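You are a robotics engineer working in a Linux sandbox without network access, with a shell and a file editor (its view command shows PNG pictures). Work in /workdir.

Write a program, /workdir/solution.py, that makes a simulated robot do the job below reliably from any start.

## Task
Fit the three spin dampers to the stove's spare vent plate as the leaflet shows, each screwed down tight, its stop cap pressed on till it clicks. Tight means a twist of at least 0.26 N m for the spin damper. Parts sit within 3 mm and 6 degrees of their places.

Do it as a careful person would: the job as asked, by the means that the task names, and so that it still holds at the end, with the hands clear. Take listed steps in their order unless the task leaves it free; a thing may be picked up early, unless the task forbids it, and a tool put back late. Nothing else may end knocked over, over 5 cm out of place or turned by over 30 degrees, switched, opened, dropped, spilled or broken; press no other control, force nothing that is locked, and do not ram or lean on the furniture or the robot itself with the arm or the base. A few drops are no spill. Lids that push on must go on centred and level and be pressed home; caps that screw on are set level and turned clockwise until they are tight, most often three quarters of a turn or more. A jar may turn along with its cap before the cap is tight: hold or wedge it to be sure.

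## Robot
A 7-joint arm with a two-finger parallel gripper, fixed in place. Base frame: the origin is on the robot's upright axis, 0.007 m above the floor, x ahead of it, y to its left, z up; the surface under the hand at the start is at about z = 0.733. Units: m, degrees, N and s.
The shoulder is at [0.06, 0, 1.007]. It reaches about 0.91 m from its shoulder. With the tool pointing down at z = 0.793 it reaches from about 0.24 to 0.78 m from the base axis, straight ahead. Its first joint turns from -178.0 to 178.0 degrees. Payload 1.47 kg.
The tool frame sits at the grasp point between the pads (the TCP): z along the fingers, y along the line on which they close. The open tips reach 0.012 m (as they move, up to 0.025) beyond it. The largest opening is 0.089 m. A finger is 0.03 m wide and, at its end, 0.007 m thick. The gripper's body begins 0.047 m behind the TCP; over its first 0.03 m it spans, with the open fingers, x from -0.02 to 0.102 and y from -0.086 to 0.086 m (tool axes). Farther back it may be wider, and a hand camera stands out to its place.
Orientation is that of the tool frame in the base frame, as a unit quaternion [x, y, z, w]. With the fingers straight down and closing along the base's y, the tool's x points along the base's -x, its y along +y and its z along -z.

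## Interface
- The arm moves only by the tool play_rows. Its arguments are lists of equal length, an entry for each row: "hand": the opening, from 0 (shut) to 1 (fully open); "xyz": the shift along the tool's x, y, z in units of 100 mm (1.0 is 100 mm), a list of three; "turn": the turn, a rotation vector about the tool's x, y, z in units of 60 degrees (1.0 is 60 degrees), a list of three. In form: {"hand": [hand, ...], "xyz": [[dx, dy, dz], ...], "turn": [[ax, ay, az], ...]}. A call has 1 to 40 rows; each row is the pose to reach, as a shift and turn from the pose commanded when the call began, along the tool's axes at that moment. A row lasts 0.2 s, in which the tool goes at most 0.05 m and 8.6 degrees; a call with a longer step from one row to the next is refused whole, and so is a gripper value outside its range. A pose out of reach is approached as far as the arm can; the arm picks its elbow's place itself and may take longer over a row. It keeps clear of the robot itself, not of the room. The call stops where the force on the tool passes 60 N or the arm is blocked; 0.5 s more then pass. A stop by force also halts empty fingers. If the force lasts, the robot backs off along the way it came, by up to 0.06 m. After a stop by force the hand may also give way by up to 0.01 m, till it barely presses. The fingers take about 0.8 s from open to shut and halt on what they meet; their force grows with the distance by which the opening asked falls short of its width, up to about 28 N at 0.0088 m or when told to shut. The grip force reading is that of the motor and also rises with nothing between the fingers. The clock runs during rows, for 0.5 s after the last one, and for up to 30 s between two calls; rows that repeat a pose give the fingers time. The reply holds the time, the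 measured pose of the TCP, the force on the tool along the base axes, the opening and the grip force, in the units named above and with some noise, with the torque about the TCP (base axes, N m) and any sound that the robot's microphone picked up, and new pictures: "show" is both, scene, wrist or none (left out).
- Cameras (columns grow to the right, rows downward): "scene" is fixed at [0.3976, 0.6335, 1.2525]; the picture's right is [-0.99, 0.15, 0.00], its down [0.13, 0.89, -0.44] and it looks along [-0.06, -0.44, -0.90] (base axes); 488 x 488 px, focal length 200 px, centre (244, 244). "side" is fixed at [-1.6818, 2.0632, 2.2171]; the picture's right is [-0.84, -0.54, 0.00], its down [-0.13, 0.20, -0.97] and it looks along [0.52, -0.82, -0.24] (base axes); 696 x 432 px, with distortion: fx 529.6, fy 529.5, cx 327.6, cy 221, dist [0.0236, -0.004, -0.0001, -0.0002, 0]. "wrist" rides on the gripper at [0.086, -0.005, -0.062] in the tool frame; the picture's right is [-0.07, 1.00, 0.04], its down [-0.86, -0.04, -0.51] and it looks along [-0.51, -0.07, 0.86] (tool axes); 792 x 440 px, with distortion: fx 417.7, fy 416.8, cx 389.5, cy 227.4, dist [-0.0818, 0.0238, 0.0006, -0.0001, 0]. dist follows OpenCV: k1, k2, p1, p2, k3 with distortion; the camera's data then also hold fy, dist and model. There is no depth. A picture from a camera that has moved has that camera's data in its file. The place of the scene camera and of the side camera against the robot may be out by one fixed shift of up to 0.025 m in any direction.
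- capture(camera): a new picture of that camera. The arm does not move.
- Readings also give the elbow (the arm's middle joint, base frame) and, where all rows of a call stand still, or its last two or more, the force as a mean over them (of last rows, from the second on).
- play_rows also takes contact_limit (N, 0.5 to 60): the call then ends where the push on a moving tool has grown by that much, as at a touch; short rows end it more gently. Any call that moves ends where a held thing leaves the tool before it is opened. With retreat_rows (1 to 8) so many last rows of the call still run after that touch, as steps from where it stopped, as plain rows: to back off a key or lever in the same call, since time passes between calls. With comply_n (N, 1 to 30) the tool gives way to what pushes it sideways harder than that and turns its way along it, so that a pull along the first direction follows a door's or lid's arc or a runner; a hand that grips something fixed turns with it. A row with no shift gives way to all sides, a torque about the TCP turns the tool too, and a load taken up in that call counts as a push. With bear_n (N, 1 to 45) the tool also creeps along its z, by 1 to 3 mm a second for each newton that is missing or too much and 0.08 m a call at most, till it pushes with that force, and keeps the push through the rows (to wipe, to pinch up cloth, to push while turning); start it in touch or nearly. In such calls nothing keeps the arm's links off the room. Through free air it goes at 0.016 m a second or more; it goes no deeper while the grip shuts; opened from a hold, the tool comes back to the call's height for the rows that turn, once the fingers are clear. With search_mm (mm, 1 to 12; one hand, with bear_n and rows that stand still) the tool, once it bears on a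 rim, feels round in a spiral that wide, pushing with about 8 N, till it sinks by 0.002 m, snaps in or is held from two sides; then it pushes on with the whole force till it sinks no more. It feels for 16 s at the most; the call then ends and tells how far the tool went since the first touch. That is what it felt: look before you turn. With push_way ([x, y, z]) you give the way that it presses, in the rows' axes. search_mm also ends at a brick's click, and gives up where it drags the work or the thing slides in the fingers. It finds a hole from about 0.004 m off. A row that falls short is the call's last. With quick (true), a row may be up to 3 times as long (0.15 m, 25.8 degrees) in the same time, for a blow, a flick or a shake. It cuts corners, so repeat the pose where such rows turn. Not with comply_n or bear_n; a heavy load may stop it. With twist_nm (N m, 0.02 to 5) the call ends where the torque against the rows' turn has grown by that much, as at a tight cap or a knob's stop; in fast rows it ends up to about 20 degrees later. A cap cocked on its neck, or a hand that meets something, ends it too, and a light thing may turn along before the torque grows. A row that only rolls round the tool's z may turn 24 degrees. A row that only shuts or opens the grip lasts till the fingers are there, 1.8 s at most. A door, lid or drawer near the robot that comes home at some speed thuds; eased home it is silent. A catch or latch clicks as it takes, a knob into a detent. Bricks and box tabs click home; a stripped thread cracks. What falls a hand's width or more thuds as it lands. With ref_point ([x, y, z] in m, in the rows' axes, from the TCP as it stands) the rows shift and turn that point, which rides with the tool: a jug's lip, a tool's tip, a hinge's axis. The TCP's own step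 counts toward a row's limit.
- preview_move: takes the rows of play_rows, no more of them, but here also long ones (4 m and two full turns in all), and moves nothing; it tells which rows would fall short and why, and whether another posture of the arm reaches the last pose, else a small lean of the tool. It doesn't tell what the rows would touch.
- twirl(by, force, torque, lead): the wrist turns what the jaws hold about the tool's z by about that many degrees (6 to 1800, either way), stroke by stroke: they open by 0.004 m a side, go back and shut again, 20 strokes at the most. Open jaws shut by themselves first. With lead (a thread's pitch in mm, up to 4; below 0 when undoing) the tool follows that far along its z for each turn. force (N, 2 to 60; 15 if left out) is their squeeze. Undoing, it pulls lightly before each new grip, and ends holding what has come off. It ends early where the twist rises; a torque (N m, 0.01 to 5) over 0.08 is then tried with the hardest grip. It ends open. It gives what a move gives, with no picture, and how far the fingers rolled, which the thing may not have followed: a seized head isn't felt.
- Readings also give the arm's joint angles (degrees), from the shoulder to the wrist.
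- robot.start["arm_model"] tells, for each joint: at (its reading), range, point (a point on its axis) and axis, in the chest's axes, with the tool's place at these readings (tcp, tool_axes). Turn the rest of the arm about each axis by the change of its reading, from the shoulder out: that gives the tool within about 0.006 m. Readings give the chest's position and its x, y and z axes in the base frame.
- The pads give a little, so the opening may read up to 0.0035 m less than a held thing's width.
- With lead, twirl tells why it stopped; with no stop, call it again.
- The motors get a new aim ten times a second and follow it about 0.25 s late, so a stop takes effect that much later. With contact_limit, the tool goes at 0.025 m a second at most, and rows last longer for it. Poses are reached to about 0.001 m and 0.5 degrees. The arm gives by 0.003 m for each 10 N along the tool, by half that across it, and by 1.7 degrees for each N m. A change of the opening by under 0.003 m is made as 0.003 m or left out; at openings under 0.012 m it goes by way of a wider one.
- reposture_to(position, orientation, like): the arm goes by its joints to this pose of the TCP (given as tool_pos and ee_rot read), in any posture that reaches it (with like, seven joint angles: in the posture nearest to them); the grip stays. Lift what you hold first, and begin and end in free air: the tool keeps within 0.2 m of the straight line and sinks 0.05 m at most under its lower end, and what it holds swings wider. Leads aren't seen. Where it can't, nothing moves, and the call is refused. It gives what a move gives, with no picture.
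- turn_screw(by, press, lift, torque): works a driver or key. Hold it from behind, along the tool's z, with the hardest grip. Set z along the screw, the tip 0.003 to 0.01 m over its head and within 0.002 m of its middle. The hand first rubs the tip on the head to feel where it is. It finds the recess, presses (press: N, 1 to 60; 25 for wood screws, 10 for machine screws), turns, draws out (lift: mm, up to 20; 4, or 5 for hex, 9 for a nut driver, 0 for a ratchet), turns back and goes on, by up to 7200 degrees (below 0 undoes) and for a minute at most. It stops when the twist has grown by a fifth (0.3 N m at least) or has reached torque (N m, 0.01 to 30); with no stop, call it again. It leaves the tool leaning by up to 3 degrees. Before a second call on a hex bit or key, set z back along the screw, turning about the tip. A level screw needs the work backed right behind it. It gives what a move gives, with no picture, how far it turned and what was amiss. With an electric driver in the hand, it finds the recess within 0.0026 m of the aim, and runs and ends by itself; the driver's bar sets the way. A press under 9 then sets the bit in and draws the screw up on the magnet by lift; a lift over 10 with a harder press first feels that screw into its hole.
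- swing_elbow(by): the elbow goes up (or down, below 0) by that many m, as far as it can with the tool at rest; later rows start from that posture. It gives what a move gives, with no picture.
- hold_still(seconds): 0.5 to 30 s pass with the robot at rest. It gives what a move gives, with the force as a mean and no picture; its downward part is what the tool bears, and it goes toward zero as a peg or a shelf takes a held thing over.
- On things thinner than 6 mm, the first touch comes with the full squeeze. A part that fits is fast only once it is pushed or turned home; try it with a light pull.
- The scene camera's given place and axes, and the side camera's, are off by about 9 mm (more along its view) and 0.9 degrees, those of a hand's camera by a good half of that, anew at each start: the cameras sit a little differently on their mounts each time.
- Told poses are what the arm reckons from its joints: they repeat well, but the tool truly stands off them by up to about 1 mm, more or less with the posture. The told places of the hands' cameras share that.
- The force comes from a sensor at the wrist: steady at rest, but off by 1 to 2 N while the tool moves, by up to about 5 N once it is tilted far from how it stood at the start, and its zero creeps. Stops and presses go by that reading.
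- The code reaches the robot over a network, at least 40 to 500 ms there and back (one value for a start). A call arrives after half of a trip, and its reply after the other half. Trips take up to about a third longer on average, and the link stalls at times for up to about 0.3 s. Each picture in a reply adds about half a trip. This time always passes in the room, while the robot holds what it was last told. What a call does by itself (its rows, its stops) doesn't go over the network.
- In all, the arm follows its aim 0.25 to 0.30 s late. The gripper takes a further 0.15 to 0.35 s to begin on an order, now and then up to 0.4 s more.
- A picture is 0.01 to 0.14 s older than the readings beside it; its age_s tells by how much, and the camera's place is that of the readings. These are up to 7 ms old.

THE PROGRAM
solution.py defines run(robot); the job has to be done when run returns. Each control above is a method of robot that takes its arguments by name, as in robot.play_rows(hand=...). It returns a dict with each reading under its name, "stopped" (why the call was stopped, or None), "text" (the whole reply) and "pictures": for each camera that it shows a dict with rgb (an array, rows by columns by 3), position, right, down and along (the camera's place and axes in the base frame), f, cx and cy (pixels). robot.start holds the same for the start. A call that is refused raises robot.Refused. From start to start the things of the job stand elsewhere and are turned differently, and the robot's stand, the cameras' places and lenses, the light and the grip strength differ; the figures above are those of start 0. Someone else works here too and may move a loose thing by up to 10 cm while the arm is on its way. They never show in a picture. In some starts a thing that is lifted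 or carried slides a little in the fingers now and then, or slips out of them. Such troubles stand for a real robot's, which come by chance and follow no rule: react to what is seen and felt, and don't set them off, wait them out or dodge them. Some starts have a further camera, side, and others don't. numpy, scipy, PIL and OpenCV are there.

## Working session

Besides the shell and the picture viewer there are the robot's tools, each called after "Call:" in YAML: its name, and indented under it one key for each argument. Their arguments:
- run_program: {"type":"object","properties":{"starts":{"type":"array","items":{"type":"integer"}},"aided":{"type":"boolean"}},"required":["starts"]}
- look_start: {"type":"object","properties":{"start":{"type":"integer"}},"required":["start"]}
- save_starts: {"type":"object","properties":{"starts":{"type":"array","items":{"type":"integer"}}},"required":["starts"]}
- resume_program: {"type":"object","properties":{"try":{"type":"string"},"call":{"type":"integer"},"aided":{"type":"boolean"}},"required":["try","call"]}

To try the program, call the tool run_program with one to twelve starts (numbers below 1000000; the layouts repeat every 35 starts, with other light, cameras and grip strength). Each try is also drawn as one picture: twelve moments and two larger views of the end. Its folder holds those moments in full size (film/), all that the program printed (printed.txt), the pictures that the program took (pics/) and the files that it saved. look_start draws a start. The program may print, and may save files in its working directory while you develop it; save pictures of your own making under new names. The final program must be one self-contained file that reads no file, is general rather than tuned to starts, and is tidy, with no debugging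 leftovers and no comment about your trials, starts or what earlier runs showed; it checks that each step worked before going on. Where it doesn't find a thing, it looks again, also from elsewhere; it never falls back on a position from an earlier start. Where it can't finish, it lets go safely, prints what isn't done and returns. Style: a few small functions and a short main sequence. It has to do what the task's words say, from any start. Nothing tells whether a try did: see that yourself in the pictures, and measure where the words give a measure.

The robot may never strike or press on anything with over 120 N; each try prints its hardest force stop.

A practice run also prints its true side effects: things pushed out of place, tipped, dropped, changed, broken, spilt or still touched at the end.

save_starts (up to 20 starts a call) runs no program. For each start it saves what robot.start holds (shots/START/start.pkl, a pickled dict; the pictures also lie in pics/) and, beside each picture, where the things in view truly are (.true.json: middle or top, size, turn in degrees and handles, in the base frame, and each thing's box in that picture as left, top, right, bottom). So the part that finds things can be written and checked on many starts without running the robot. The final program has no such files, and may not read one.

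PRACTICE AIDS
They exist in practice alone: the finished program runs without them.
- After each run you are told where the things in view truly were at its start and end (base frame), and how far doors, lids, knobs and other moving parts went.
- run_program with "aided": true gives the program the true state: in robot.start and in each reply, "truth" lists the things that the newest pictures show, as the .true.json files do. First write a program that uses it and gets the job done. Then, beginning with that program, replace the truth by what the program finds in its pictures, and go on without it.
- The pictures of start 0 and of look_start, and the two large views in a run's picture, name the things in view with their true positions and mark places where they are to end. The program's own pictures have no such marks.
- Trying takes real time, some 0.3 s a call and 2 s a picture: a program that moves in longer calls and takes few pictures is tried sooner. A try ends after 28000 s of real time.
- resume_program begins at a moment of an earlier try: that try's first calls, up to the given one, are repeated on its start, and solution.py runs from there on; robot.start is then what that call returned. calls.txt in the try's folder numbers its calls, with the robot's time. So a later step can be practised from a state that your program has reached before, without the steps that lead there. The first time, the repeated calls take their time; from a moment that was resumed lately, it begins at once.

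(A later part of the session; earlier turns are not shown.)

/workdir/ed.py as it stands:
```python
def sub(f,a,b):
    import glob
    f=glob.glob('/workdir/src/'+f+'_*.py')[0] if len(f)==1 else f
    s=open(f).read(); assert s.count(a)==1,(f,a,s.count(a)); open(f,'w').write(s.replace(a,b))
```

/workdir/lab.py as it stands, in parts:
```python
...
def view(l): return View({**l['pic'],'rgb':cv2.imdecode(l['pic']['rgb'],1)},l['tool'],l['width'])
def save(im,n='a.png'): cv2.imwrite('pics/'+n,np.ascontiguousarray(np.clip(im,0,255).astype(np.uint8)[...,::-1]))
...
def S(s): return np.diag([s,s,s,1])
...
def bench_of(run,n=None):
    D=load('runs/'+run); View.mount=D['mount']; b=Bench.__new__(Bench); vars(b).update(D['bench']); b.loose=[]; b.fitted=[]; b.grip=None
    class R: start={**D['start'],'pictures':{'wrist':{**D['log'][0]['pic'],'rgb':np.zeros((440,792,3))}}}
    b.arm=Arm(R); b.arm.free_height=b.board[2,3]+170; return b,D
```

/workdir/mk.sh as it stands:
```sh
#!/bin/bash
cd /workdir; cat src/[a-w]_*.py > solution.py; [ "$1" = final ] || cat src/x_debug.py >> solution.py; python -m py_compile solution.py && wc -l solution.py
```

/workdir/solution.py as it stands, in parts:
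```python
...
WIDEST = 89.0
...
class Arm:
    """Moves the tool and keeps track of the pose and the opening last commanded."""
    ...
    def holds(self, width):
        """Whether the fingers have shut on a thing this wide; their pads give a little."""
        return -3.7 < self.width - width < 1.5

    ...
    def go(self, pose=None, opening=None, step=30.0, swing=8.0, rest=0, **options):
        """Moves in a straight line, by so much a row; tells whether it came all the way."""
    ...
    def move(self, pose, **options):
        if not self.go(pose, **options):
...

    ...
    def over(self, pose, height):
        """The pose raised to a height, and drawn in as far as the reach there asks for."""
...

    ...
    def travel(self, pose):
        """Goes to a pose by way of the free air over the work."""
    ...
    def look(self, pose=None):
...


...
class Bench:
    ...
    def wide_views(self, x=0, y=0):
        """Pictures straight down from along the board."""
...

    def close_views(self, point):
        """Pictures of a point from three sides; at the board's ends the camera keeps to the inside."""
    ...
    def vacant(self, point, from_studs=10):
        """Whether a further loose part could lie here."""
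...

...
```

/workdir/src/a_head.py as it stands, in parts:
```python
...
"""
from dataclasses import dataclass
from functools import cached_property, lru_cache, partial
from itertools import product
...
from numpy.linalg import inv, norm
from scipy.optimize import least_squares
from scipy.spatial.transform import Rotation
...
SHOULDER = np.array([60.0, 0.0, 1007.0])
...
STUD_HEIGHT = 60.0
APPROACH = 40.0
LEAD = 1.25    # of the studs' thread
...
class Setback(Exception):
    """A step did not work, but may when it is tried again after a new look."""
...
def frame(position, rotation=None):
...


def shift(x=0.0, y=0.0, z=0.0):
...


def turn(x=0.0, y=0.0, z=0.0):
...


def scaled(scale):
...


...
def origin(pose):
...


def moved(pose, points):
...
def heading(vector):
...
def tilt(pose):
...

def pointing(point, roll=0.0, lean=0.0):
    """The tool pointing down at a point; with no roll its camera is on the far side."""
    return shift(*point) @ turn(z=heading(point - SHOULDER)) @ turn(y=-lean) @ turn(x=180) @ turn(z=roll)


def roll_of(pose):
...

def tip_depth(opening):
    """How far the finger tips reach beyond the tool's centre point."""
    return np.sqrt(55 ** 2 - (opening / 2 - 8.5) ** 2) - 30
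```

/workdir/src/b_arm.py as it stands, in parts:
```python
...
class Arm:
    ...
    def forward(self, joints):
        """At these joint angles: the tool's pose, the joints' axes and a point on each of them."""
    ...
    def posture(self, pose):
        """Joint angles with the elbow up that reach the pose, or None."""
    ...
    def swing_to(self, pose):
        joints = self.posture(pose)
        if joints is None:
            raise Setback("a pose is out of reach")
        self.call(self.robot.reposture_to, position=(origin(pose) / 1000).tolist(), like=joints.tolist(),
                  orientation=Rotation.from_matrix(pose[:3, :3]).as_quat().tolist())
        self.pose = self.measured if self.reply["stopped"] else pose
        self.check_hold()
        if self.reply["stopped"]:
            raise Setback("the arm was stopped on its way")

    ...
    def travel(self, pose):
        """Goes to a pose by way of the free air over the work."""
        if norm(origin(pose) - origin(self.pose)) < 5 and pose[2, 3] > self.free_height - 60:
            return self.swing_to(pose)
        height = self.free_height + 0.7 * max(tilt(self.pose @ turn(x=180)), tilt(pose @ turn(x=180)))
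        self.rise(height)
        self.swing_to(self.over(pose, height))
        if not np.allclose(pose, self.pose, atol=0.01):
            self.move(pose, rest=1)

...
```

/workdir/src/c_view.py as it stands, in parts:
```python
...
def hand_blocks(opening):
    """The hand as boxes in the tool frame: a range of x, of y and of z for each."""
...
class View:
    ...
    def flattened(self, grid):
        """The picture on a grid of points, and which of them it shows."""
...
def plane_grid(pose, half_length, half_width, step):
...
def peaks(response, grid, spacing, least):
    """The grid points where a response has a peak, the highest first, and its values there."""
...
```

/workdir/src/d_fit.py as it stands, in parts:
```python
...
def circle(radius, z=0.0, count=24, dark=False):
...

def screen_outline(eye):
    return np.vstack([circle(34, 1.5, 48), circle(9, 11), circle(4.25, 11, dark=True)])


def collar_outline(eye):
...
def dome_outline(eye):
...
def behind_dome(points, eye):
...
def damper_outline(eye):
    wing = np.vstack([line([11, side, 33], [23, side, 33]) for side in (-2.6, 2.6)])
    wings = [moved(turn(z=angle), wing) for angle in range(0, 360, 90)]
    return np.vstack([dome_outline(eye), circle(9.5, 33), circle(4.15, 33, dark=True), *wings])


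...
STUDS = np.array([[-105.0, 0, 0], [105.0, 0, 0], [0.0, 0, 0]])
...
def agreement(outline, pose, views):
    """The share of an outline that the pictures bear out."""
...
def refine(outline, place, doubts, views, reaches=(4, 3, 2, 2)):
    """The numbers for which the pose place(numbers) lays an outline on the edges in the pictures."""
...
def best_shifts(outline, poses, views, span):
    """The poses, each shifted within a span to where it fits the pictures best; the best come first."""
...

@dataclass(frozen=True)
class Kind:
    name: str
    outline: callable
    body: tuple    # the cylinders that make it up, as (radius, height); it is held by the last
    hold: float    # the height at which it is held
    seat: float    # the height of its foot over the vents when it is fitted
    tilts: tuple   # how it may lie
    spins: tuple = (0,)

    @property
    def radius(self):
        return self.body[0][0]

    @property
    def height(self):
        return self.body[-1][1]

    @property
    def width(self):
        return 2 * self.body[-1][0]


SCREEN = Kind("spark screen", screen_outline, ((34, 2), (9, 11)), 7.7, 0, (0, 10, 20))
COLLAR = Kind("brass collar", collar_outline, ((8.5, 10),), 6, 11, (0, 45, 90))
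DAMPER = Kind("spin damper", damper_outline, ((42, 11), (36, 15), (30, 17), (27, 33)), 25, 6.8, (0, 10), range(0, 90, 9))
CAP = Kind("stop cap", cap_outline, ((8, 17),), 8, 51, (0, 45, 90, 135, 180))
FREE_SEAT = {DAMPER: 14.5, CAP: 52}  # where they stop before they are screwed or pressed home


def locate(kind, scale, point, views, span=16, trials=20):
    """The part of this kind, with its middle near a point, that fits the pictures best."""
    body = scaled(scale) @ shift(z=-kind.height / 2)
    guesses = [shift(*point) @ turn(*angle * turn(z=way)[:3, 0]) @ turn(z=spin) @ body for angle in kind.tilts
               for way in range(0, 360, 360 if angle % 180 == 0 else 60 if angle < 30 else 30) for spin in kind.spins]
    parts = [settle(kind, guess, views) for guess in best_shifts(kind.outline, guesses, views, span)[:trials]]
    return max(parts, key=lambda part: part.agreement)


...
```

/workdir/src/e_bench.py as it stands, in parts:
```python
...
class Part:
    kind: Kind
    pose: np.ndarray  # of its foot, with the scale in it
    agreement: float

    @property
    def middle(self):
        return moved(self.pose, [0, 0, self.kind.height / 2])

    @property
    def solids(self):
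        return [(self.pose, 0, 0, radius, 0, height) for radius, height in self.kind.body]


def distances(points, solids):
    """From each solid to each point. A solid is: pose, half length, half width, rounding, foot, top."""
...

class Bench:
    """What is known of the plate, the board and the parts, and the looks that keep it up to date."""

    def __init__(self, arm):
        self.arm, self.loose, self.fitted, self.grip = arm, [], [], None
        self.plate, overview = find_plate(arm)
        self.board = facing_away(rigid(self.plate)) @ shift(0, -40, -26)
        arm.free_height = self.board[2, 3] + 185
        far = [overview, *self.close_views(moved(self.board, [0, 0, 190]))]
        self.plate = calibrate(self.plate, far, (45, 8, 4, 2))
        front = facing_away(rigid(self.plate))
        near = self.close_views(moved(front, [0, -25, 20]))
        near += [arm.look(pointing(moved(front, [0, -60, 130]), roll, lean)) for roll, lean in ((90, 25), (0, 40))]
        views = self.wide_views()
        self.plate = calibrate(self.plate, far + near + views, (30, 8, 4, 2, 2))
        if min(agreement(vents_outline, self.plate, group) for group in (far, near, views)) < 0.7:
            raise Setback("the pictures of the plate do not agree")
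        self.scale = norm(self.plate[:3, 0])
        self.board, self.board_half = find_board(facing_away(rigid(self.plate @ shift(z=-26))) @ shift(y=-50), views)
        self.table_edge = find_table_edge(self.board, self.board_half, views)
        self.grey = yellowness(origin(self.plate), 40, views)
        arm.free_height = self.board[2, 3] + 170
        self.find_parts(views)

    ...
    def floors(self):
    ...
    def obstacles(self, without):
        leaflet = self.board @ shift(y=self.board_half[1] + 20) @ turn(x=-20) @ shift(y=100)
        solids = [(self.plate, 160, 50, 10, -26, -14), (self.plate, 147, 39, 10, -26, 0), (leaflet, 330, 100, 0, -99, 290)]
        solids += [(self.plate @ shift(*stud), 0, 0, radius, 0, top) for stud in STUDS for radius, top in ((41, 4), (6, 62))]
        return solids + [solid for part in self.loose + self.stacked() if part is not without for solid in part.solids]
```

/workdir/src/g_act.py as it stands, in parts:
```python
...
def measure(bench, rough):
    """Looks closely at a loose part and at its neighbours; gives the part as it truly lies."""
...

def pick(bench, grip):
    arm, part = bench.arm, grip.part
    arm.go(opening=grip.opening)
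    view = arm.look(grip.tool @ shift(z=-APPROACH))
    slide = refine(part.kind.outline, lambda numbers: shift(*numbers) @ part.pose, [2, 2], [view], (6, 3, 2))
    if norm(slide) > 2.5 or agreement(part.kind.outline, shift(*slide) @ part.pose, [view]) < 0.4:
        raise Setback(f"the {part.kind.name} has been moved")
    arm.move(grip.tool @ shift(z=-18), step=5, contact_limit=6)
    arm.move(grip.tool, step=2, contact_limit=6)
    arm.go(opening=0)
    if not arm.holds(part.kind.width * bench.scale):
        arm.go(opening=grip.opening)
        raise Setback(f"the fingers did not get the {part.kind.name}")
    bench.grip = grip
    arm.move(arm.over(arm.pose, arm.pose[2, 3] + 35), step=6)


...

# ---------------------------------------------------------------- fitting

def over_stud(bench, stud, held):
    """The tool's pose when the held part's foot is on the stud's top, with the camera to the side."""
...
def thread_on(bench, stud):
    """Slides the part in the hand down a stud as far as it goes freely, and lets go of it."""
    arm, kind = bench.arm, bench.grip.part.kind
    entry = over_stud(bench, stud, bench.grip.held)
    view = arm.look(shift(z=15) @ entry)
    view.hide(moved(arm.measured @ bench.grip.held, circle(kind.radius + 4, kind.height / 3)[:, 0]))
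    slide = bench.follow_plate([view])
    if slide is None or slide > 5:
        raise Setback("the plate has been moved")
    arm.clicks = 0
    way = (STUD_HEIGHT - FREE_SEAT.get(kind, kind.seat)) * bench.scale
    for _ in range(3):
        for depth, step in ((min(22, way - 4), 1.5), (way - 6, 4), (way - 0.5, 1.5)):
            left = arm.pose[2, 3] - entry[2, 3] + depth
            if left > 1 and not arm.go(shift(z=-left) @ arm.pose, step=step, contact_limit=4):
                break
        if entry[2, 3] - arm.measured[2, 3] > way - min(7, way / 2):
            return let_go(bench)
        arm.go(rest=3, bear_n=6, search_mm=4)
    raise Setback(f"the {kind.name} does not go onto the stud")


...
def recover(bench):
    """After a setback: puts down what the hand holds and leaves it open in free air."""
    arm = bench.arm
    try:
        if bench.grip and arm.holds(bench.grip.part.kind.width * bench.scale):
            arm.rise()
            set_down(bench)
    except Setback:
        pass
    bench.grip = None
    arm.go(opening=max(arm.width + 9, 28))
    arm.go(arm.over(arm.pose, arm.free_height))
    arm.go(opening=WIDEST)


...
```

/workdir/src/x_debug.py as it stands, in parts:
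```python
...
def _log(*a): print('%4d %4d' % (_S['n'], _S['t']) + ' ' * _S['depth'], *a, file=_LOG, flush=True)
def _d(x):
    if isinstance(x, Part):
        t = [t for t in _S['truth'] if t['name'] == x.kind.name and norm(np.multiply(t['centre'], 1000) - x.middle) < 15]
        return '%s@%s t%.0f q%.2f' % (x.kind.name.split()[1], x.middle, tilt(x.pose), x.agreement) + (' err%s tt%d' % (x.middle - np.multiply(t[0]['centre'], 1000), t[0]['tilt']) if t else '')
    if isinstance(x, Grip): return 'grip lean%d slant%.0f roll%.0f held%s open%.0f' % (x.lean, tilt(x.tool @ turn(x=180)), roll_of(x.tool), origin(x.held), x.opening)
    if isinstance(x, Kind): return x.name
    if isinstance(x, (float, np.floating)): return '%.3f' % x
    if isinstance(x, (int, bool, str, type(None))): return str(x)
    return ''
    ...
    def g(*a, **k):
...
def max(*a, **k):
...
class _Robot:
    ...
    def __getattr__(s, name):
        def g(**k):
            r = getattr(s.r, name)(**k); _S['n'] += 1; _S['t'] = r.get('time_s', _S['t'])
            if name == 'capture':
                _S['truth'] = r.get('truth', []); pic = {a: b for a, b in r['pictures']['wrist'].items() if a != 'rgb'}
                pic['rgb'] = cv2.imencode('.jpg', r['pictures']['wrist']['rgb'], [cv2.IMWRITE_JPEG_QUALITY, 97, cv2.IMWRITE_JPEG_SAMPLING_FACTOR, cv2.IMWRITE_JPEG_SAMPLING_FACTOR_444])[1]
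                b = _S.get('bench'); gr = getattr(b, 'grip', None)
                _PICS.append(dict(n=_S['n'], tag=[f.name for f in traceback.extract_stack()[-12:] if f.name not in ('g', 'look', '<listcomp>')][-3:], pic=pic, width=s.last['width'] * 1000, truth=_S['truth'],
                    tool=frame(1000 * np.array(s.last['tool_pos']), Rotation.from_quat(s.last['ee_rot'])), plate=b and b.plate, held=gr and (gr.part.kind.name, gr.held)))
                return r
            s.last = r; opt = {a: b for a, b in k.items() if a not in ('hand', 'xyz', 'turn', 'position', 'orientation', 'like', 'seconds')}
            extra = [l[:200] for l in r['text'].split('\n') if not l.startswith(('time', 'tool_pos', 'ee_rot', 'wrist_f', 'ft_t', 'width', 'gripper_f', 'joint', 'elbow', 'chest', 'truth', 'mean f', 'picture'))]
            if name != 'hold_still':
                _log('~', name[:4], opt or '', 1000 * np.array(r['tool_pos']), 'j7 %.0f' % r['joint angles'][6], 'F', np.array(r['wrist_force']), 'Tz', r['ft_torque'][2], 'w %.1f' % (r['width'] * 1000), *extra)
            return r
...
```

```bash
cd /workdir && cp -r src src_017 && cat > src/f_plan.py <<'E'
# ---------------------------------------------------------------- choosing grips

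@dataclass
class Grip:
    kind: Kind
    held: np.ndarray         # the part's pose in the tool frame
    width: float
    ready: bool              # whether the part can go onto a stud as it is held
    pitch: float             # of the tool as it sets the part down; above 0 the camera is on top
    tool: np.ndarray = None  # the tool's pose as it takes the part
    opening: float = None    # before it shuts


@lru_cache
def hand_points(opening):
    points = []
    for block in hand_blocks(opening):
        spacing = 3 if block[2][1] > 0 else 9
        box = np.array(list(product(*(np.linspace(*ends, int(np.ptp(ends) / spacing) + 2) for ends in block))))
        points.append(box[(box[..., None] == np.array(block)).any((1, 2))])
    return np.vstack(points)


def bottoms(kind, held, width, tool):
    """The heights of the lowest points of a held part and of the hand, each with a margin."""
    rims = np.vstack([circle(radius, z)[:, 0] for radius, height in kind.body for z in (0, height)])
    return moved(tool @ held, rims)[:, 2].min() - 0.7, moved(tool, hand_points(round(width)))[:, 2].min() - 1.5


def resting_pitch(kind, held, width):
    """A cost, and the pitch of the tool that leaves a held part upright, or else on its side."""
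    options = [(np.inf, 0)]
    for pitch in range(-40, 71, 5):
        tool = turn(x=180) @ turn(y=pitch)
        askew = tilt(tool @ held)
        askew = min(askew, 180 - askew) if kind is COLLAR else askew
        if askew < kind.rights_itself or kind.small and abs(askew - 90) < 21:
            fall = max(np.subtract(*bottoms(kind, held, width, tool)), 0)
            outcome = askew / 2 if askew < kind.rights_itself else 45 + abs(askew - 90) / 2
            options += [(outcome + 4 * fall + max(abs(pitch) - 50, 0) * 0.6 + abs(pitch) / 50, pitch)] * int(fall < 5)
    return min(options)


@lru_cache
def grips(kind, scale, ready):
    """The ways to have a part between the pads, each with a cost, the plainest first."""
    options = []
    for rank, (height, width, crosswise) in enumerate(kind.pinches):
        for lean, aside, depth in product(range(-175, 181, 5), (0, 7, -7, 11, -11, 13, -13), (4, 2.5)):
            if ready != (rank == lean == 0) or crosswise and lean:
                continue
            pinch = shift(z=height * scale) @ turn(x=90 if crosswise else 180) @ turn(y=lean)
            held = inv(pinch @ shift(aside, 0, depth - tip_depth(width * scale))) @ scaled(scale)
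            if distances(hand_points(round(width * scale + 4)), Part(kind, held).solids).min() > 0.8:
                cost, pitch = resting_pitch(kind, held, width * scale)
                options.append((cost + aside ** 2 / 12 + 3 * (4 - depth) + 8 * rank, Grip(kind, held, width * scale, ready, pitch)))
    return sorted(options, key=lambda option: option[0])


def crowding(bench, tool, openings, solids):
    """How tight it is round the hand: 0 with room on all sides, infinite if it does not fit or reach."""
    points = moved(tool, np.vstack([hand_points(round(opening)) for opening in openings]))
    if distances(points, bench.floors()).min() < 1.2:
        return np.inf
    near = distances(points[::40], solids).min(1) < 60
    gaps = distances(points, [solid for solid, counts in zip(solids, near) if counts] + bench.floors()).min(1)
    joints = bench.arm.posture(tool) if gaps.min() > 0.8 else None
    if joints is None or distances(bench.arm.forward(joints)[2][5:6], bench.floors() + solids).min() < 65:
        return np.inf
    return np.maximum(5 - gaps, 0).sum()


def choose_grip(bench, part):
    """The best grip that has room and lets the part go to a stud, or else be laid better; or None."""
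    solids, least, best = bench.obstacles(without=part), np.inf, None
    pose = part.pose if part.kind is DAMPER else part.pose @ turn(z=heading(-part.pose[2, :2]))
    for ready in (True, False):
        for basic, grip in grips(part.kind, bench.scale, ready) if best is None else ():
            for yaw, room in product(range(0, 360, 90 if part.kind is DAMPER else 15), (14, 7)) if basic < least - 3 else ():
                tool = pose @ turn(z=yaw) @ inv(grip.held)
                cost = basic + slant(tool) / 4 + abs(roll_of(tool)) / 60 + (14 - room) / 2
                if slant(tool) > (45 if ready and part.kind is not DAMPER else 70) or cost > least - 3:
                    continue
                grip = replace(grip, tool=tool, opening=grip.width + room)
                cost += crowding(bench, tool, (grip.opening, grip.width), solids)
                if (cost < least - 0.5 and crowding(bench, tool @ shift(z=-APPROACH), (grip.opening,), solids) < np.inf
                        and (ready or choose_rest(bench, grip, without=part) is not None)):
                    least, best = cost, grip
    return best


def choose_rest(bench, grip, without=None):
    """A tool pose that sets the held part down on a free spot of the board; or None."""
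    radius, solids = grip.kind.radius * bench.scale, bench.obstacles(without)
    spots = plane_grid(bench.board, *bench.board_half - radius - 10, 15).reshape(-1, 3)
    room = np.minimum(distances(spots, solids).min(0), (bench.board_half - abs(moved(inv(bench.board), spots)[:, :2])).min(1))
    costs = (abs(norm((spots - SHOULDER)[:, :2], axis=1) - 560) / 10 + norm(spots - origin(grip.tool), axis=1) / 20
             - np.minimum(room - radius, 45))
    for index, roll in product(np.argsort(costs)[:60:2], sorted(range(-150, 151, 30), key=abs)):
        tool = pointing(spots[index], roll) @ turn(y=grip.pitch)
        down = spots[index] - Part(grip.kind, tool @ grip.held).middle
        down[2] = spots[index, 2] - min(bottoms(grip.kind, grip.held, grip.width, tool))
        if room[index] > radius + 5 and crowding(bench, shift(*down) @ tool, (grip.width + 14,), solids) < 6:
            return shift(*down) @ tool
    return None


E
python - <<'E'
from ed import sub
sub('a','import dataclass\n','import dataclass, replace\n')
sub('a','''def pointing(''','''def slant(tool):
    return 180 - tilt(tool)


def pointing(''')
sub('a','''def tip_depth(''','''def halfway(first, second):
    lean = Rotation.align_vectors([(first + second)[:3, 2]], [[0, 0, -1]])[0]
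    middle = pointing(origin(first + second) / 2, (roll_of(first) + roll_of(second)) / 2)
    return frame(origin(middle), lean * Rotation.from_matrix(middle[:3, :3]))


def tip_depth(''')
sub('b','''            raise Setback("a pose is out of reach")
''','''            raise Setback("a pose is out of reach")
        if tilt(inv(self.pose) @ pose) > 32 and self.posture(halfway(self.pose, pose)) is not None:
            self.swing_to(halfway(self.pose, pose))
            return self.swing_to(pose)
''')
sub('b','max(tilt(self.pose @ turn(x=180)), tilt(pose @ turn(x=180)))','max(slant(self.pose), slant(pose))')
s=open('src/d_fit.py').read(); i=s.index('@dataclass(frozen=True)'); j=s.index('FREE_SEAT = ')
s=s[:i]+'''@dataclass(frozen=True)
class Kind:
    name: str
    outline: callable
    body: tuple           # the cylinders that make it up, as (radius, height)
    pinches: tuple        # where the pads may meet it, best first, as (height, width, whether on its ends)
    seat: float           # the height of its foot over the vents when it is fitted
    rights_itself: float  # from up to this tilt
    tilts: tuple          # how it mostly lies
    spins: tuple = (0,)

    @property
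    def radius(self):
        return self.body[0][0]

    @property
    def height(self):
        return self.body[-1][1]

    @property
    def small(self):
        return self.radius < 15


SCREEN = Kind("spark screen", screen_outline, ((34, 2), (9, 11)), ((7.7, 18, False), (1, 68, False)), 0, 66, (0, 10, 20))
COLLAR = Kind("brass collar", collar_outline, ((8.5, 10),), ((6, 17, False), (5, 10, True)), 11, 41, (0, 45, 90))
DAMPER = Kind("spin damper", damper_outline, ((42, 11), (36, 15), (30, 17), (27, 33)), ((25, WING_SPAN, False),),
              6.8, 46, (0, 10), range(0, 90, 9))
CAP = Kind("stop cap", cap_outline, ((8, 13), (4, 17)), ((8, 16, False), (8.5, 17, True)), 51, 31, (0, 45, 90, 135, 180))
'''+s[j:]
open('src/d_fit.py','w').write(s)
sub('a','APPROACH = 40.0','WING_SPAN = 54.0\nAPPROACH = 40.0')
sub('e','    agreement: float\n','    agreement: float = 1.0\n')
sub('e','''        solids += [(self.plate @ shift(*stud), 0, 0, radius, 0, top) for stud in STUDS for radius, top in ((41, 4), (6, 62))]
''','''        for stud in (self.plate @ shift(*stud) for stud in STUDS):
            solids += [(stud, 0, 0, 6, 0, 62)] + [(stud @ turn(z=way) @ shift(y=38), 10, 0, 2.5, 0, 4) for way in range(0, 360, 30)]
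''')
E
cat > t_grip2.py <<'E'
exec(open('lab.py').read())
import sys
rng=np.random.default_rng(int(sys.argv[1]))
def dg(g,part):
    if g is None: return 'NONE'
    up=g.held[:3,2]; return '%s w%.0f lean%.0f slant%.0f x%.0f pitch%d ->%.0f'%('R' if g.ready else '',g.width,heading([-up[2],up[0]]),slant(g.tool),Part(g.kind,g.held).middle[0],g.pitch,tilt(turn(x=180)@turn(y=g.pitch)@g.held))
def rest(b,kind,x,y,level,t,way,spin=0,touch=None):
    P=b.board@shift(x,y,level)@turn(z=way)@turn(y=t)@turn(z=spin)@S(b.scale)@shift(z=-kind.height/2)
    rims=np.vstack([circle(r,z)[:,0] for r,h in kind.body for z in (0,h)]); q=moved(inv(b.board)@P,rims)
    dy=0 if touch is None else -(b.board_half[1]-1)-touch-q[:,1].max()
    return Part(kind,b.board@shift(0,dy,level-q[:,2].min())@inv(b.board)@P)
if __name__=='__main__':
  for run in ('017_start1','017_start8'):
    b,D=bench_of(run); E=-b.board_half[1]+1
    cases=[(CAP,90,w,0) for w in (0,30,60,90,-90,-45)]+[(COLLAR,90,w,0) for w in (0,45,90)]+[(CAP,180,0,0),(CAP,135,90,0),(CAP,135,-90,0),(CAP,135,0,0),(CAP,0,0,0),(COLLAR,0,0,0),(COLLAR,48,-90,-.5),(CAP,50,-90,-.5)]
    for kind,t,way,touch in cases:
        part=rest(b,kind,rng.uniform(-250,250),E,-11.5,t,way,touch=touch); b.loose=[part]; t0=time.time()
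        print(kind.name[-6:],t,way,dg(choose_grip(b,part),part),'%.0fs'%(time.time()-t0),end=' | ')
    for kind,t in ((CAP,90),(CAP,90),(CAP,180),(CAP,135),(COLLAR,90),(SCREEN,160),(SCREEN,180),(DAMPER,180),(DAMPER,125)):
        part=rest(b,kind,rng.uniform(220,300),-30,0,t,rng.uniform(0,360),rng.uniform(0,90)); b.loose=[part]; t0=time.time()
        print('free',kind.name[-6:],t,dg(choose_grip(b,part),part),'%.0fs'%(time.time()-t0),end=' | ')
    print('\n')
E
python t_grip2.py 0
```

```text
op cap 90 0  w17 lean180 slant0 x11 pitch0 ->90 9s | op cap 90 30 NONE 8s | op cap 90 60 NONE 8s | op cap 90 90  w16 lean-45 slant45 x-13 pitch-15 ->30 3s | op cap 90 -90  w16 lean90 slant0 x-11 pitch60 ->30 3s | op cap 90 -45 NONE 9s | collar 90 0  w10 lean180 slant0 x11 pitch0 ->90 11s | collar 90 45 NONE 10s | collar 90 90 NONE 10s | op cap 180 0  w16 lean180 slant0 x-11 pitch70 ->110 6s | op cap 135 90  w16 lean120 slant15 x11 pitch10 ->110 4s | op cap 135 -90  w16 lean-135 slant0 x7 pitch-35 ->100 2s | op cap 135 0 NONE 8s | op cap 0 0 R w16 lean0 slant0 x11 pitch0 ->0 0s | collar 0 0 R w17 lean0 slant0 x11 pitch0 ->0 0s | collar 48 -90  w17 lean-40 slant8 x12 pitch-35 ->5 1s | op cap 50 -90  w16 lean50 slant0 x-7 pitch40 ->10 1s | free op cap 90  w16 lean85 slant5 x-7 pitch55 ->30 2s | free op cap 90  w16 lean85 slant5 x-7 pitch55 ->30 2s | free op cap 180  w16 lean170 slant10 x-7 pitch60 ->110 5s | free op cap 135  w16 lean-130 slant5 x7 pitch-35 ->95 2s | free collar 90  w17 lean-95 slant5 x-10 pitch50 ->145 4s | free screen 160  w66 lean-100 slant60 x-11 pitch-40 ->60 4s | free screen 180 NONE 4s | free damper 180 NONE 1s | free damper 125 NONE 0s | 

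op cap 90 0  w16 lean180 slant0 x11 pitch0 ->90 9s | op cap 90 30 NONE 9s | op cap 90 60 NONE 9s | op cap 90 90  w15 lean90 slant0 x11 pitch0 ->90 5s | op cap 90 -90  w15 lean90 slant0 x-11 pitch60 ->30 2s | op cap 90 -45 NONE 8s | collar 90 0  w9 lean180 slant0 x11 pitch0 ->90 11s | collar 90 45 NONE 9s | collar 90 90 NONE 9s | op cap 180 0  w15 lean180 slant0 x-11 pitch70 ->110 6s | op cap 135 90  w15 lean-95 slant40 x-13 pitch-5 ->90 4s | op cap 135 -90  w15 lean135 slant0 x-11 pitch45 ->90 2s | op cap 135 0 NONE 8s | op cap 0 0 R w15 lean0 slant0 x11 pitch0 ->0 0s | collar 0 0 R w16 lean0 slant0 x11 pitch0 ->0 0s | collar 48 -90  w16 lean45 slant3 x-12 pitch40 ->5 2s | op cap 50 -90  w15 lean45 slant5 x-11 pitch45 ->0 1s | free op cap 90  w15 lean85 slant5 x-7 pitch55 ->30 2s | free op cap 90  w15 lean85 slant5 x-7 pitch55 ->30 2s | free op cap 180  w15 lean170 slant10 x-7 pitch60 ->110 5s | free op cap 135  w15 lean-130 slant5 x7 pitch-30 ->100 2s | free collar 90  w16 lean85 slant5 x-8 pitch50 ->35 3s | free screen 160  w64 lean-95 slant65 x-11 pitch-40 ->55 4s | free screen 180 NONE 4s | free damper 180 NONE 1s | free damper 125  w51 lean85 slant40 x-19 pitch50 ->35 0s | 
```

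```bash
cd /workdir && python - <<'E'
from ed import sub
s=open('src/f_plan.py').read(); i=s.index('@lru_cache\ndef grips'); j=s.index('def crowding')
s=s[:i]+'''def pinches(kind, ready):
    """Where the pads may meet a part: a cost, the tool's axes there in the part's frame, and the width."""
    plain = shift(z=kind.hold) @ turn(x=180)
    if ready:
        return [(0, plain, kind.width)]
    options = [(0, plain @ turn(y=lean), kind.width) for lean in range(5, 360, 5)]
    if kind is SCREEN:
        options += [(8, shift(z=1) @ turn(y=lean), 2 * kind.radius) for lean in range(0, 360, 5)]
    for skew, lean in product(range(0, 180, 15), range(0, 360, 45)) if kind.small else ():
        axes = shift(z=kind.height / 2) @ turn(x=skew) @ turn(y=lean)
        across = moved(inv(axes), kind.rims)[:, 1]
        options.append((15 + 15 * (skew % 90 > 0), axes @ shift(y=across.min() + np.ptp(across) / 2), np.ptp(across)))
    return options


@lru_cache
def grips(kind, scale, ready):
    """The ways to have a part between the pads, each with a cost, the plainest first."""
    options = []
    for (extra, axes, width), aside, depth in product(pinches(kind, ready), (0, 7, -7, 11, -11, 13, -13), (4, 2.5)):
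        held = shift(aside, 0, tip_depth(width * scale) - depth) @ scaled(scale) @ inv(axes)
        if distances(hand_points(round(width * scale + 4)), Part(kind, held).solids).min() > 0.8:
            cost, pitch = resting_pitch(kind, held, width * scale)
            options.append((cost + extra + abs(aside) ** 3 / 120 + 3 * (4 - depth), Grip(kind, held, width * scale, ready, pitch)))
    return sorted(options, key=lambda option: option[0])


'''+s[j:]
open('src/f_plan.py','w').write(s)
sub('f','''    rims = np.vstack([circle(radius, z)[:, 0] for radius, height in kind.body for z in (0, height)])
    return moved(tool @ held, rims)''','''    return moved(tool @ held, kind.rims)''')
sub('f','range(-40, 71, 5)','range(-50, 76, 5)')
sub('f','outcome = askew / 2 if askew < kind.rights_itself else 45 + abs(askew - 90) / 2','outcome = 30 * askew / kind.rights_itself if askew < kind.rights_itself else 55 + abs(askew - 90) / 2')
sub('d','''    pinches: tuple        # where the pads may meet it, best first, as (height, width, whether on its ends)
''','''    hold: float           # the height at which it is held
    width: float          # at that height
''')
sub('d','''        return self.radius < 15
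''','''        return self.radius < 15

    @cached_property
    def rims(self):
        return np.vstack([circle(radius, z)[:, 0] for radius, height in self.body for z in (0, height)])
''')
sub('d','((7.7, 18, False), (1, 68, False)), 0, 66','7.7, 18, 0, 71')
sub('d','((6, 17, False), (5, 10, True))','6, 17')
sub('d','''((25, WING_SPAN, False),),
              6.8''','25, 54, 6.8')
sub('d','((8, 16, False), (8.5, 17, True))','8, 16')
sub('a','WING_SPAN = 54.0\n','')
E
python t_grip2.py 1
```

```text
op cap 90 0  w17 lean180 slant0 x11 pitch0 ->90 14s | op cap 90 30  w20 lean90 slant0 x11 pitch0 ->90 15s | op cap 90 60  w20 lean90 slant0 x11 pitch0 ->90 15s | op cap 90 90  w16 lean90 slant0 x11 pitch0 ->90 4s | op cap 90 -90  w16 lean85 slant5 x-11 pitch75 ->10 3s | op cap 90 -45  w20 lean-90 slant0 x7 pitch0 ->90 11s | collar 90 0  w10 lean180 slant0 x11 pitch0 ->90 17s | collar 90 45  w19 lean90 slant0 x11 pitch0 ->90 18s | collar 90 90  w17 lean90 slant0 x13 pitch0 ->90 15s | op cap 180 0  w16 lean180 slant0 x-11 pitch70 ->110 7s | op cap 135 90  w16 lean120 slant15 x11 pitch10 ->110 6s | op cap 135 -90  w16 lean-135 slant0 x7 pitch-35 ->100 3s | op cap 135 0 NONE 20s | op cap 0 0 R w16 lean0 slant0 x11 pitch0 ->0 0s | collar 0 0 R w17 lean0 slant0 x11 pitch0 ->0 0s | collar 48 -90  w17 lean-40 slant8 x12 pitch-35 ->5 3s | op cap 50 -90  w16 lean50 slant0 x-7 pitch50 ->0 1s | free op cap 90  w16 lean85 slant5 x-7 pitch75 ->10 2s | free op cap 90  w16 lean85 slant5 x-7 pitch75 ->10 2s | free op cap 180  w16 lean170 slant10 x-7 pitch60 ->110 5s | free op cap 135  w16 lean130 slant5 x-7 pitch35 ->95 2s | free collar 90  w17 lean85 slant5 x-8 pitch50 ->35 3s | free screen 160  w66 lean-90 slant70 x-11 pitch-35 ->55 3s | free screen 180  w66 lean-110 slant70 x-11 pitch-40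 ->70 3s | free damper 180 NONE 1s | free damper 125  w53 lean100 slant33 x-19 pitch75 ->25 0s | 

op cap 90 0  w16 lean180 slant0 x11 pitch0 ->90 13s | op cap 90 30  w20 lean90 slant0 x11 pitch0 ->90 14s | op cap 90 60  w19 lean90 slant0 x11 pitch0 ->90 14s | op cap 90 90  w15 lean90 slant0 x11 pitch0 ->90 6s | op cap 90 -90  w15 lean-20 slant70 x-11 pitch-10 ->10 2s | op cap 90 -45  w19 lean-90 slant0 x7 pitch0 ->90 11s | collar 90 0  w9 lean180 slant0 x11 pitch0 ->90 16s | collar 90 45  w18 lean90 slant0 x11 pitch0 ->90 16s | collar 90 90  w16 lean-90 slant0 x-13 pitch75 ->165 9s | op cap 180 0  w15 lean-120 slant60 x-11 pitch-10 ->110 7s | op cap 135 90  w15 lean-105 slant30 x-11 pitch-5 ->100 5s | op cap 135 -90  w15 lean-135 slant0 x7 pitch-35 ->100 2s | op cap 135 0 NONE 19s | op cap 0 0 R w15 lean0 slant0 x11 pitch0 ->0 0s | collar 0 0 R w16 lean0 slant0 x11 pitch0 ->0 0s | collar 48 -90  w16 lean45 slant3 x-12 pitch45 ->0 1s | op cap 50 -90  w15 lean45 slant5 x-11 pitch45 ->0 1s | free op cap 90  w15 lean85 slant5 x-7 pitch75 ->10 1s | free op cap 90  w15 lean85 slant5 x-7 pitch75 ->10 2s | free op cap 180  w15 lean170 slant10 x-7 pitch60 ->110 5s | free op cap 135  w15 lean130 slant5 x-7 pitch30 ->100 2s | free collar 90  w16 lean85 slant5 x-8 pitch50 ->35 3s | free screen 160  w64 lean-95 slant65 x-11 pitch-40 ->55 3s | free screen 180  w64 lean-110 slant70 x-15 pitch-40 ->70 3s | free damper 180 NONE 1s | free damper 125  w51 lean-95 slant33 x19 pitch-50 ->45 0s | 
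```

```bash
cd /workdir && python - <<'E'
from ed import sub
sub('f','outcome = 30 * askew / kind.rights_itself if askew < kind.rights_itself else 55 + abs(askew - 90) / 2','outcome = 45 * (askew / kind.rights_itself) ** 2 if askew < kind.rights_itself else 60 + abs(askew - 90) / 2')
sub('f','max(abs(pitch) - 50, 0) * 0.6 + abs(pitch) / 50','awkwardness(pitch)')
sub('f','basic + slant(tool) / 4 +','basic + awkwardness(slant(tool)) +')
sub('f','''def resting_pitch(''','''def awkwardness(lean):
    return abs(lean) / 6 + 1.3 * max(abs(lean) - 55, 0)


def resting_pitch(''')
sub('d','''def screen_outline(eye):
''','''def screen_outline(eye):
    if eye[2] < 0:
        return np.vstack([circle(34, 0.5, 72), circle(4.25)])
''')
sub('d','''    wings = [moved(turn(z=angle), wing) for angle in range(0, 360, 90)]
    return np.vstack([dome_outline(eye), circle(9.5, 33), circle(4.15, 33, dark=True), *wings])
''','''    top = np.vstack([circle(9.5, 33), circle(4.15, 33, dark=True), *(moved(turn(z=way), wing) for way in range(0, 360, 90))])
    return np.vstack([dome_outline(eye), top if eye[2] > 33 else top[48:][~behind_dome(top[48:, 0], eye)]])
''')
s=open('src/d_fit.py').read(); i=s.index('def locate(')
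s=s[:i]+'''def attitudes(kind, tilts):
    """Turns that cover the ways a part lies with these tilts."""
    return [turn(*angle * turn(z=way)[:3, 0]) @ turn(z=spin) for angle in tilts for spin in kind.spins
            for way in range(0, 360, 360 if angle % 180 == 0 else 60 if angle < 30 else 30 if kind.small else 15)]


def locate(kind, scale, point, views, span=16, trials=20, tilts=None):
    """The part of this kind, with its middle near a point, that fits the pictures best."""
    body = scaled(scale) @ shift(z=-kind.height / 2)
    guesses = [shift(*point) @ attitude @ body for attitude in attitudes(kind, tilts or kind.tilts)]
    parts = [settle(kind, guess, views) for guess in best_shifts(kind.outline, guesses, views, span)[:trials]]
    return max(parts, key=lambda part: part.agreement)


def settle(kind, guess, views):
    def place(numbers):
        middle = shift(z=kind.height / 2)
        return guess @ middle @ shift(*numbers[:3]) @ turn(*numbers[3:]) @ inv(middle)

    doubts = [5, 5, 5, 20, 20, 20][:6 if kind is DAMPER else 5]
    pose = place(refine(kind.outline, place, doubts, views, (4, 3, 2, 2) if kind.small else (6, 4, 3, 2, 2)))
    return Part(kind, pose, agreement(kind.outline, pose, views))


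'''
open('src/d_fit.py','w').write(s)
sub('e','''class Bench:''','''def changes(before, after, grid):
    """For each point of a grid, the share of the pictures that look different there from before."""
    votes = count = 0
    for (old, shown), (new, still_shown) in zip(*([view.flattened(grid) for view in views] for views in (before, after))):
        difference, shown = np.log((new + 12) / (old + 12)), shown & still_shown
        if shown.any():
            votes, count = votes + shown * (norm(difference - np.median(difference[shown], 0), axis=2) > 0.2), count + shown
    return votes / np.maximum(count, 2)


class Bench:''')
sub('a','from scipy.optimize','from scipy.ndimage import gaussian_filter\nfrom scipy.optimize')
E
cat > /tmp/a.py <<'E'
exec(open('lab.py').read())
b,D=bench_of('017_start9'); L=D['log']
old=[view(l) for l in L if 'wide_views' in l['tag']][:5]; new=[view(l) for l in L if 'wide_views' in l['tag']][5:10]
print([origin(a.pose-c.pose) for a,c in zip(old,new)])
kind=SCREEN; t0=time.time()
grids=np.array([plane_grid(b.board@shift(0,-40,z),*b.board_half+[150,110],3) for z in range(-6,110,6)])
vol=gaussian_filter(np.array([changes(old,new,g) for g in grids])**3,kind.radius/2/np.array([6,3,3]),mode='nearest')
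pts=np.take_along_axis(grids, vol.argmax(0)[None, ..., None], axis=0)[0]; print(time.time()-t0)
for p,v in list(zip(*peaks(vol.max(0),pts,int(kind.radius/2)|1,.03)))[:6]:
    t0=time.time(); q=locate(kind,b.scale,p,new,22,20,range(0,181,12)); print(p,round(v,2),q.middle,round(tilt(q.pose)),round(q.agreement,2),round(time.time()-t0))
save(np.vstack([np.dstack([x*255]*3) for x in (changes(old,new,grids[2]),changes(old,new,grids[10]),vol.max(0))]))
E
python /tmp/a.py; python lg.py 017 9 123 150 q | grep screen
```

```text
[array([21.4,  2.8,  6.2]), array([ 5.3, -4.2,  5.6]), array([ -2.8, -21.9,   6.2]), array([-20.4, -28.5,   5.8]), array([-30.2, -43.9,   6.3])]
0.6619739532470703
[664.2 303.3 738.8] 0.79 [686.2 338.9 750. ] 117 0.62 3
[719.9 183.6 738.8] 0.76 [705.1 205.6 753.3] 118 0.51 3
[618.9 143.2 738.8] 0.65 [591.3 137.7 733.8] 81 0.69 3
[480.4 458.4 762.8] 0.5 [464.3 442.  765.1] 171 0.59 3
[396.1 530.8 762.8] 0.47 [401.7 525.4 766.9] 179 0.79 3
[531.2 368.3 756.8] 0.45 [528.  371.6 767.1] 179 0.76 3
134 . screen@[335.8 627. 755.4] t13 q0.49
134 >seen_on spark screen 2
141 best screen@[465.2 447.4 775.5] t2 q0.41
141 >measure screen@[335.8 627. 755.4] t13 q0.49
149 <locate screen@[335.6 634.2 770.1] t4 q0.54
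149 !!SETBACK measure a spark screen is not where it seemed to be
```

View /workdir/pics/a.png

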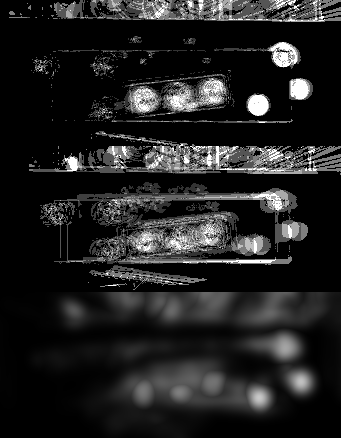

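```bash
cd /workdir && python - <<'E'
from ed import sub
s=open('src/g_act.py').read(); i=s.index('def pick('); j=s.index('# ---------------------------------------------------------------- fitting')
s=s[:i]+'''def pick(bench, part, grip):
    arm, kind = bench.arm, part.kind
    arm.go(opening=grip.opening)
    view = arm.look(grip.tool @ shift(z=-APPROACH))

    def place(numbers):
        return shift(*grip.tool[:3, :2] @ numbers) @ part.pose

    slide = refine(kind.outline, place, [2, 2], [view], (6, 3, 2))
    if norm(slide) > 2.5 or agreement(kind.outline, place(slide), [view]) < 0.4:
        raise Setback(f"the {kind.name} has been moved")
    arm.move(grip.tool @ shift(z=-18), step=5, contact_limit=6)
    arm.move(grip.tool, step=2, contact_limit=6)
    arm.go(opening=0)
    if not (arm.holds(grip.width) if grip.ready else arm.width > 6):
        arm.go(opening=grip.opening)
        raise Setback(f"the fingers did not get the {kind.name}")
    bench.grip = grip
    bench.loose.remove(part)
    arm.move(arm.over(arm.pose, arm.pose[2, 3] + 35), step=6)


def let_go(bench):
    """Opens the fingers a little and draws them back."""
    arm, bench.grip = bench.arm, None
    arm.go(opening=arm.width + 9)
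    arm.move(arm.pose @ shift(z=-30), step=6)


def set_down(bench):
    """Puts the part in the hand on a free spot of the board, and notes where it should now lie."""
    arm, grip = bench.arm, bench.grip
    rest = choose_rest(bench, grip)
    rest = grip.tool if rest is None else rest
    arm.travel(shift(z=20) @ rest)
    arm.go(rest, step=1.5, contact_limit=4)
    bench.loose.insert(0, Part(grip.kind, arm.pose @ grip.held))
    let_go(bench)


def fetch(bench, rough):
    """Ends with the part held upright from above; one that cannot be taken so is first laid better."""
    for _ in range(5):
        part = measure(bench, rough)
        grip = choose_grip(bench, part)
        if grip is None:
            raise Setback("no room")
        pick(bench, part, grip)
        if grip.ready:
            return
        set_down(bench)
        rough = bench.loose[0]
    raise Setback(f"the {rough.kind.name} will not stand upright")


'''+s[j:]
s=s.replace('bench.grip.part.kind.width * bench.scale','bench.grip.width').replace('bench.grip.part.kind','bench.grip.kind')
open('src/g_act.py','w').write(s)
sub('src/x_debug.py',"'grip lean%d slant%.0f roll%.0f held%s open%.0f' % (x.lean, tilt(x.tool @ turn(x=180)), roll_of(x.tool), origin(x.held), x.opening)","'grip lean%.0f slant%.0f roll%.0f mid%s w%.0f open%.0f pitch%d' % (slant(x.held), slant(x.tool), roll_of(x.tool), Part(x.kind, x.held).middle, x.width, x.opening, x.pitch)")
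sub('src/x_debug.py','gr.part.kind.name','gr.kind.name')
E
cat > src/x_drop.py <<'E'


def _run(robot):
    arm = Arm(robot); bench = Bench(arm); rng = np.random.default_rng(int(bench.plate[0, 3] * 100))
    bench.wide_views()
    for kind, stud in product((SCREEN, DAMPER, CAP), range(3)):
        try:
            rough = [p for p in bench.loose if p.kind is kind][0]
            for again in range(3):
                fetch(bench, rough)
                top = over_stud(bench, stud, bench.grip.held); off = turn(z=rng.uniform(0, 360))[:3, 0] * rng.choice([2, 5, 12, 30, 45])
                pose = shift(*off) @ top; pose[2, 3] = arm.free_height + 10
                arm.travel(pose); arm.go(opening=WIDEST); bench.grip = None
                n = len(_PICS); bench.wide_views()
                known = [p.middle for p in bench.loose] + _S.setdefault('left', [])
                T = [t for l in _PICS[n:] for t in l['truth'] if t['name'] == kind.name and min(norm(np.multiply(t['centre'], 1000) - m) for m in known + [0]) > 8]
                _log('DROP', kind.name, off, T[:1])
                if not T: break
                c = np.multiply(T[0]['centre'], 1000); bench.close_views(c); _PICS[-1]['dropped'] = T[0]
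                if T[0]['tilt'] > 22 or again == 2 or not bench.vacant(c, 12): _S['left'].append(c); break
                rough = Part(kind, shift(*c) @ scaled(bench.scale) @ shift(z=-kind.height / 2)); bench.loose.append(rough)
        except Setback: recover(bench)
E
./mk.sh; cat src/x_drop.py >> solution.py
```

```text
1283 solution.py
```

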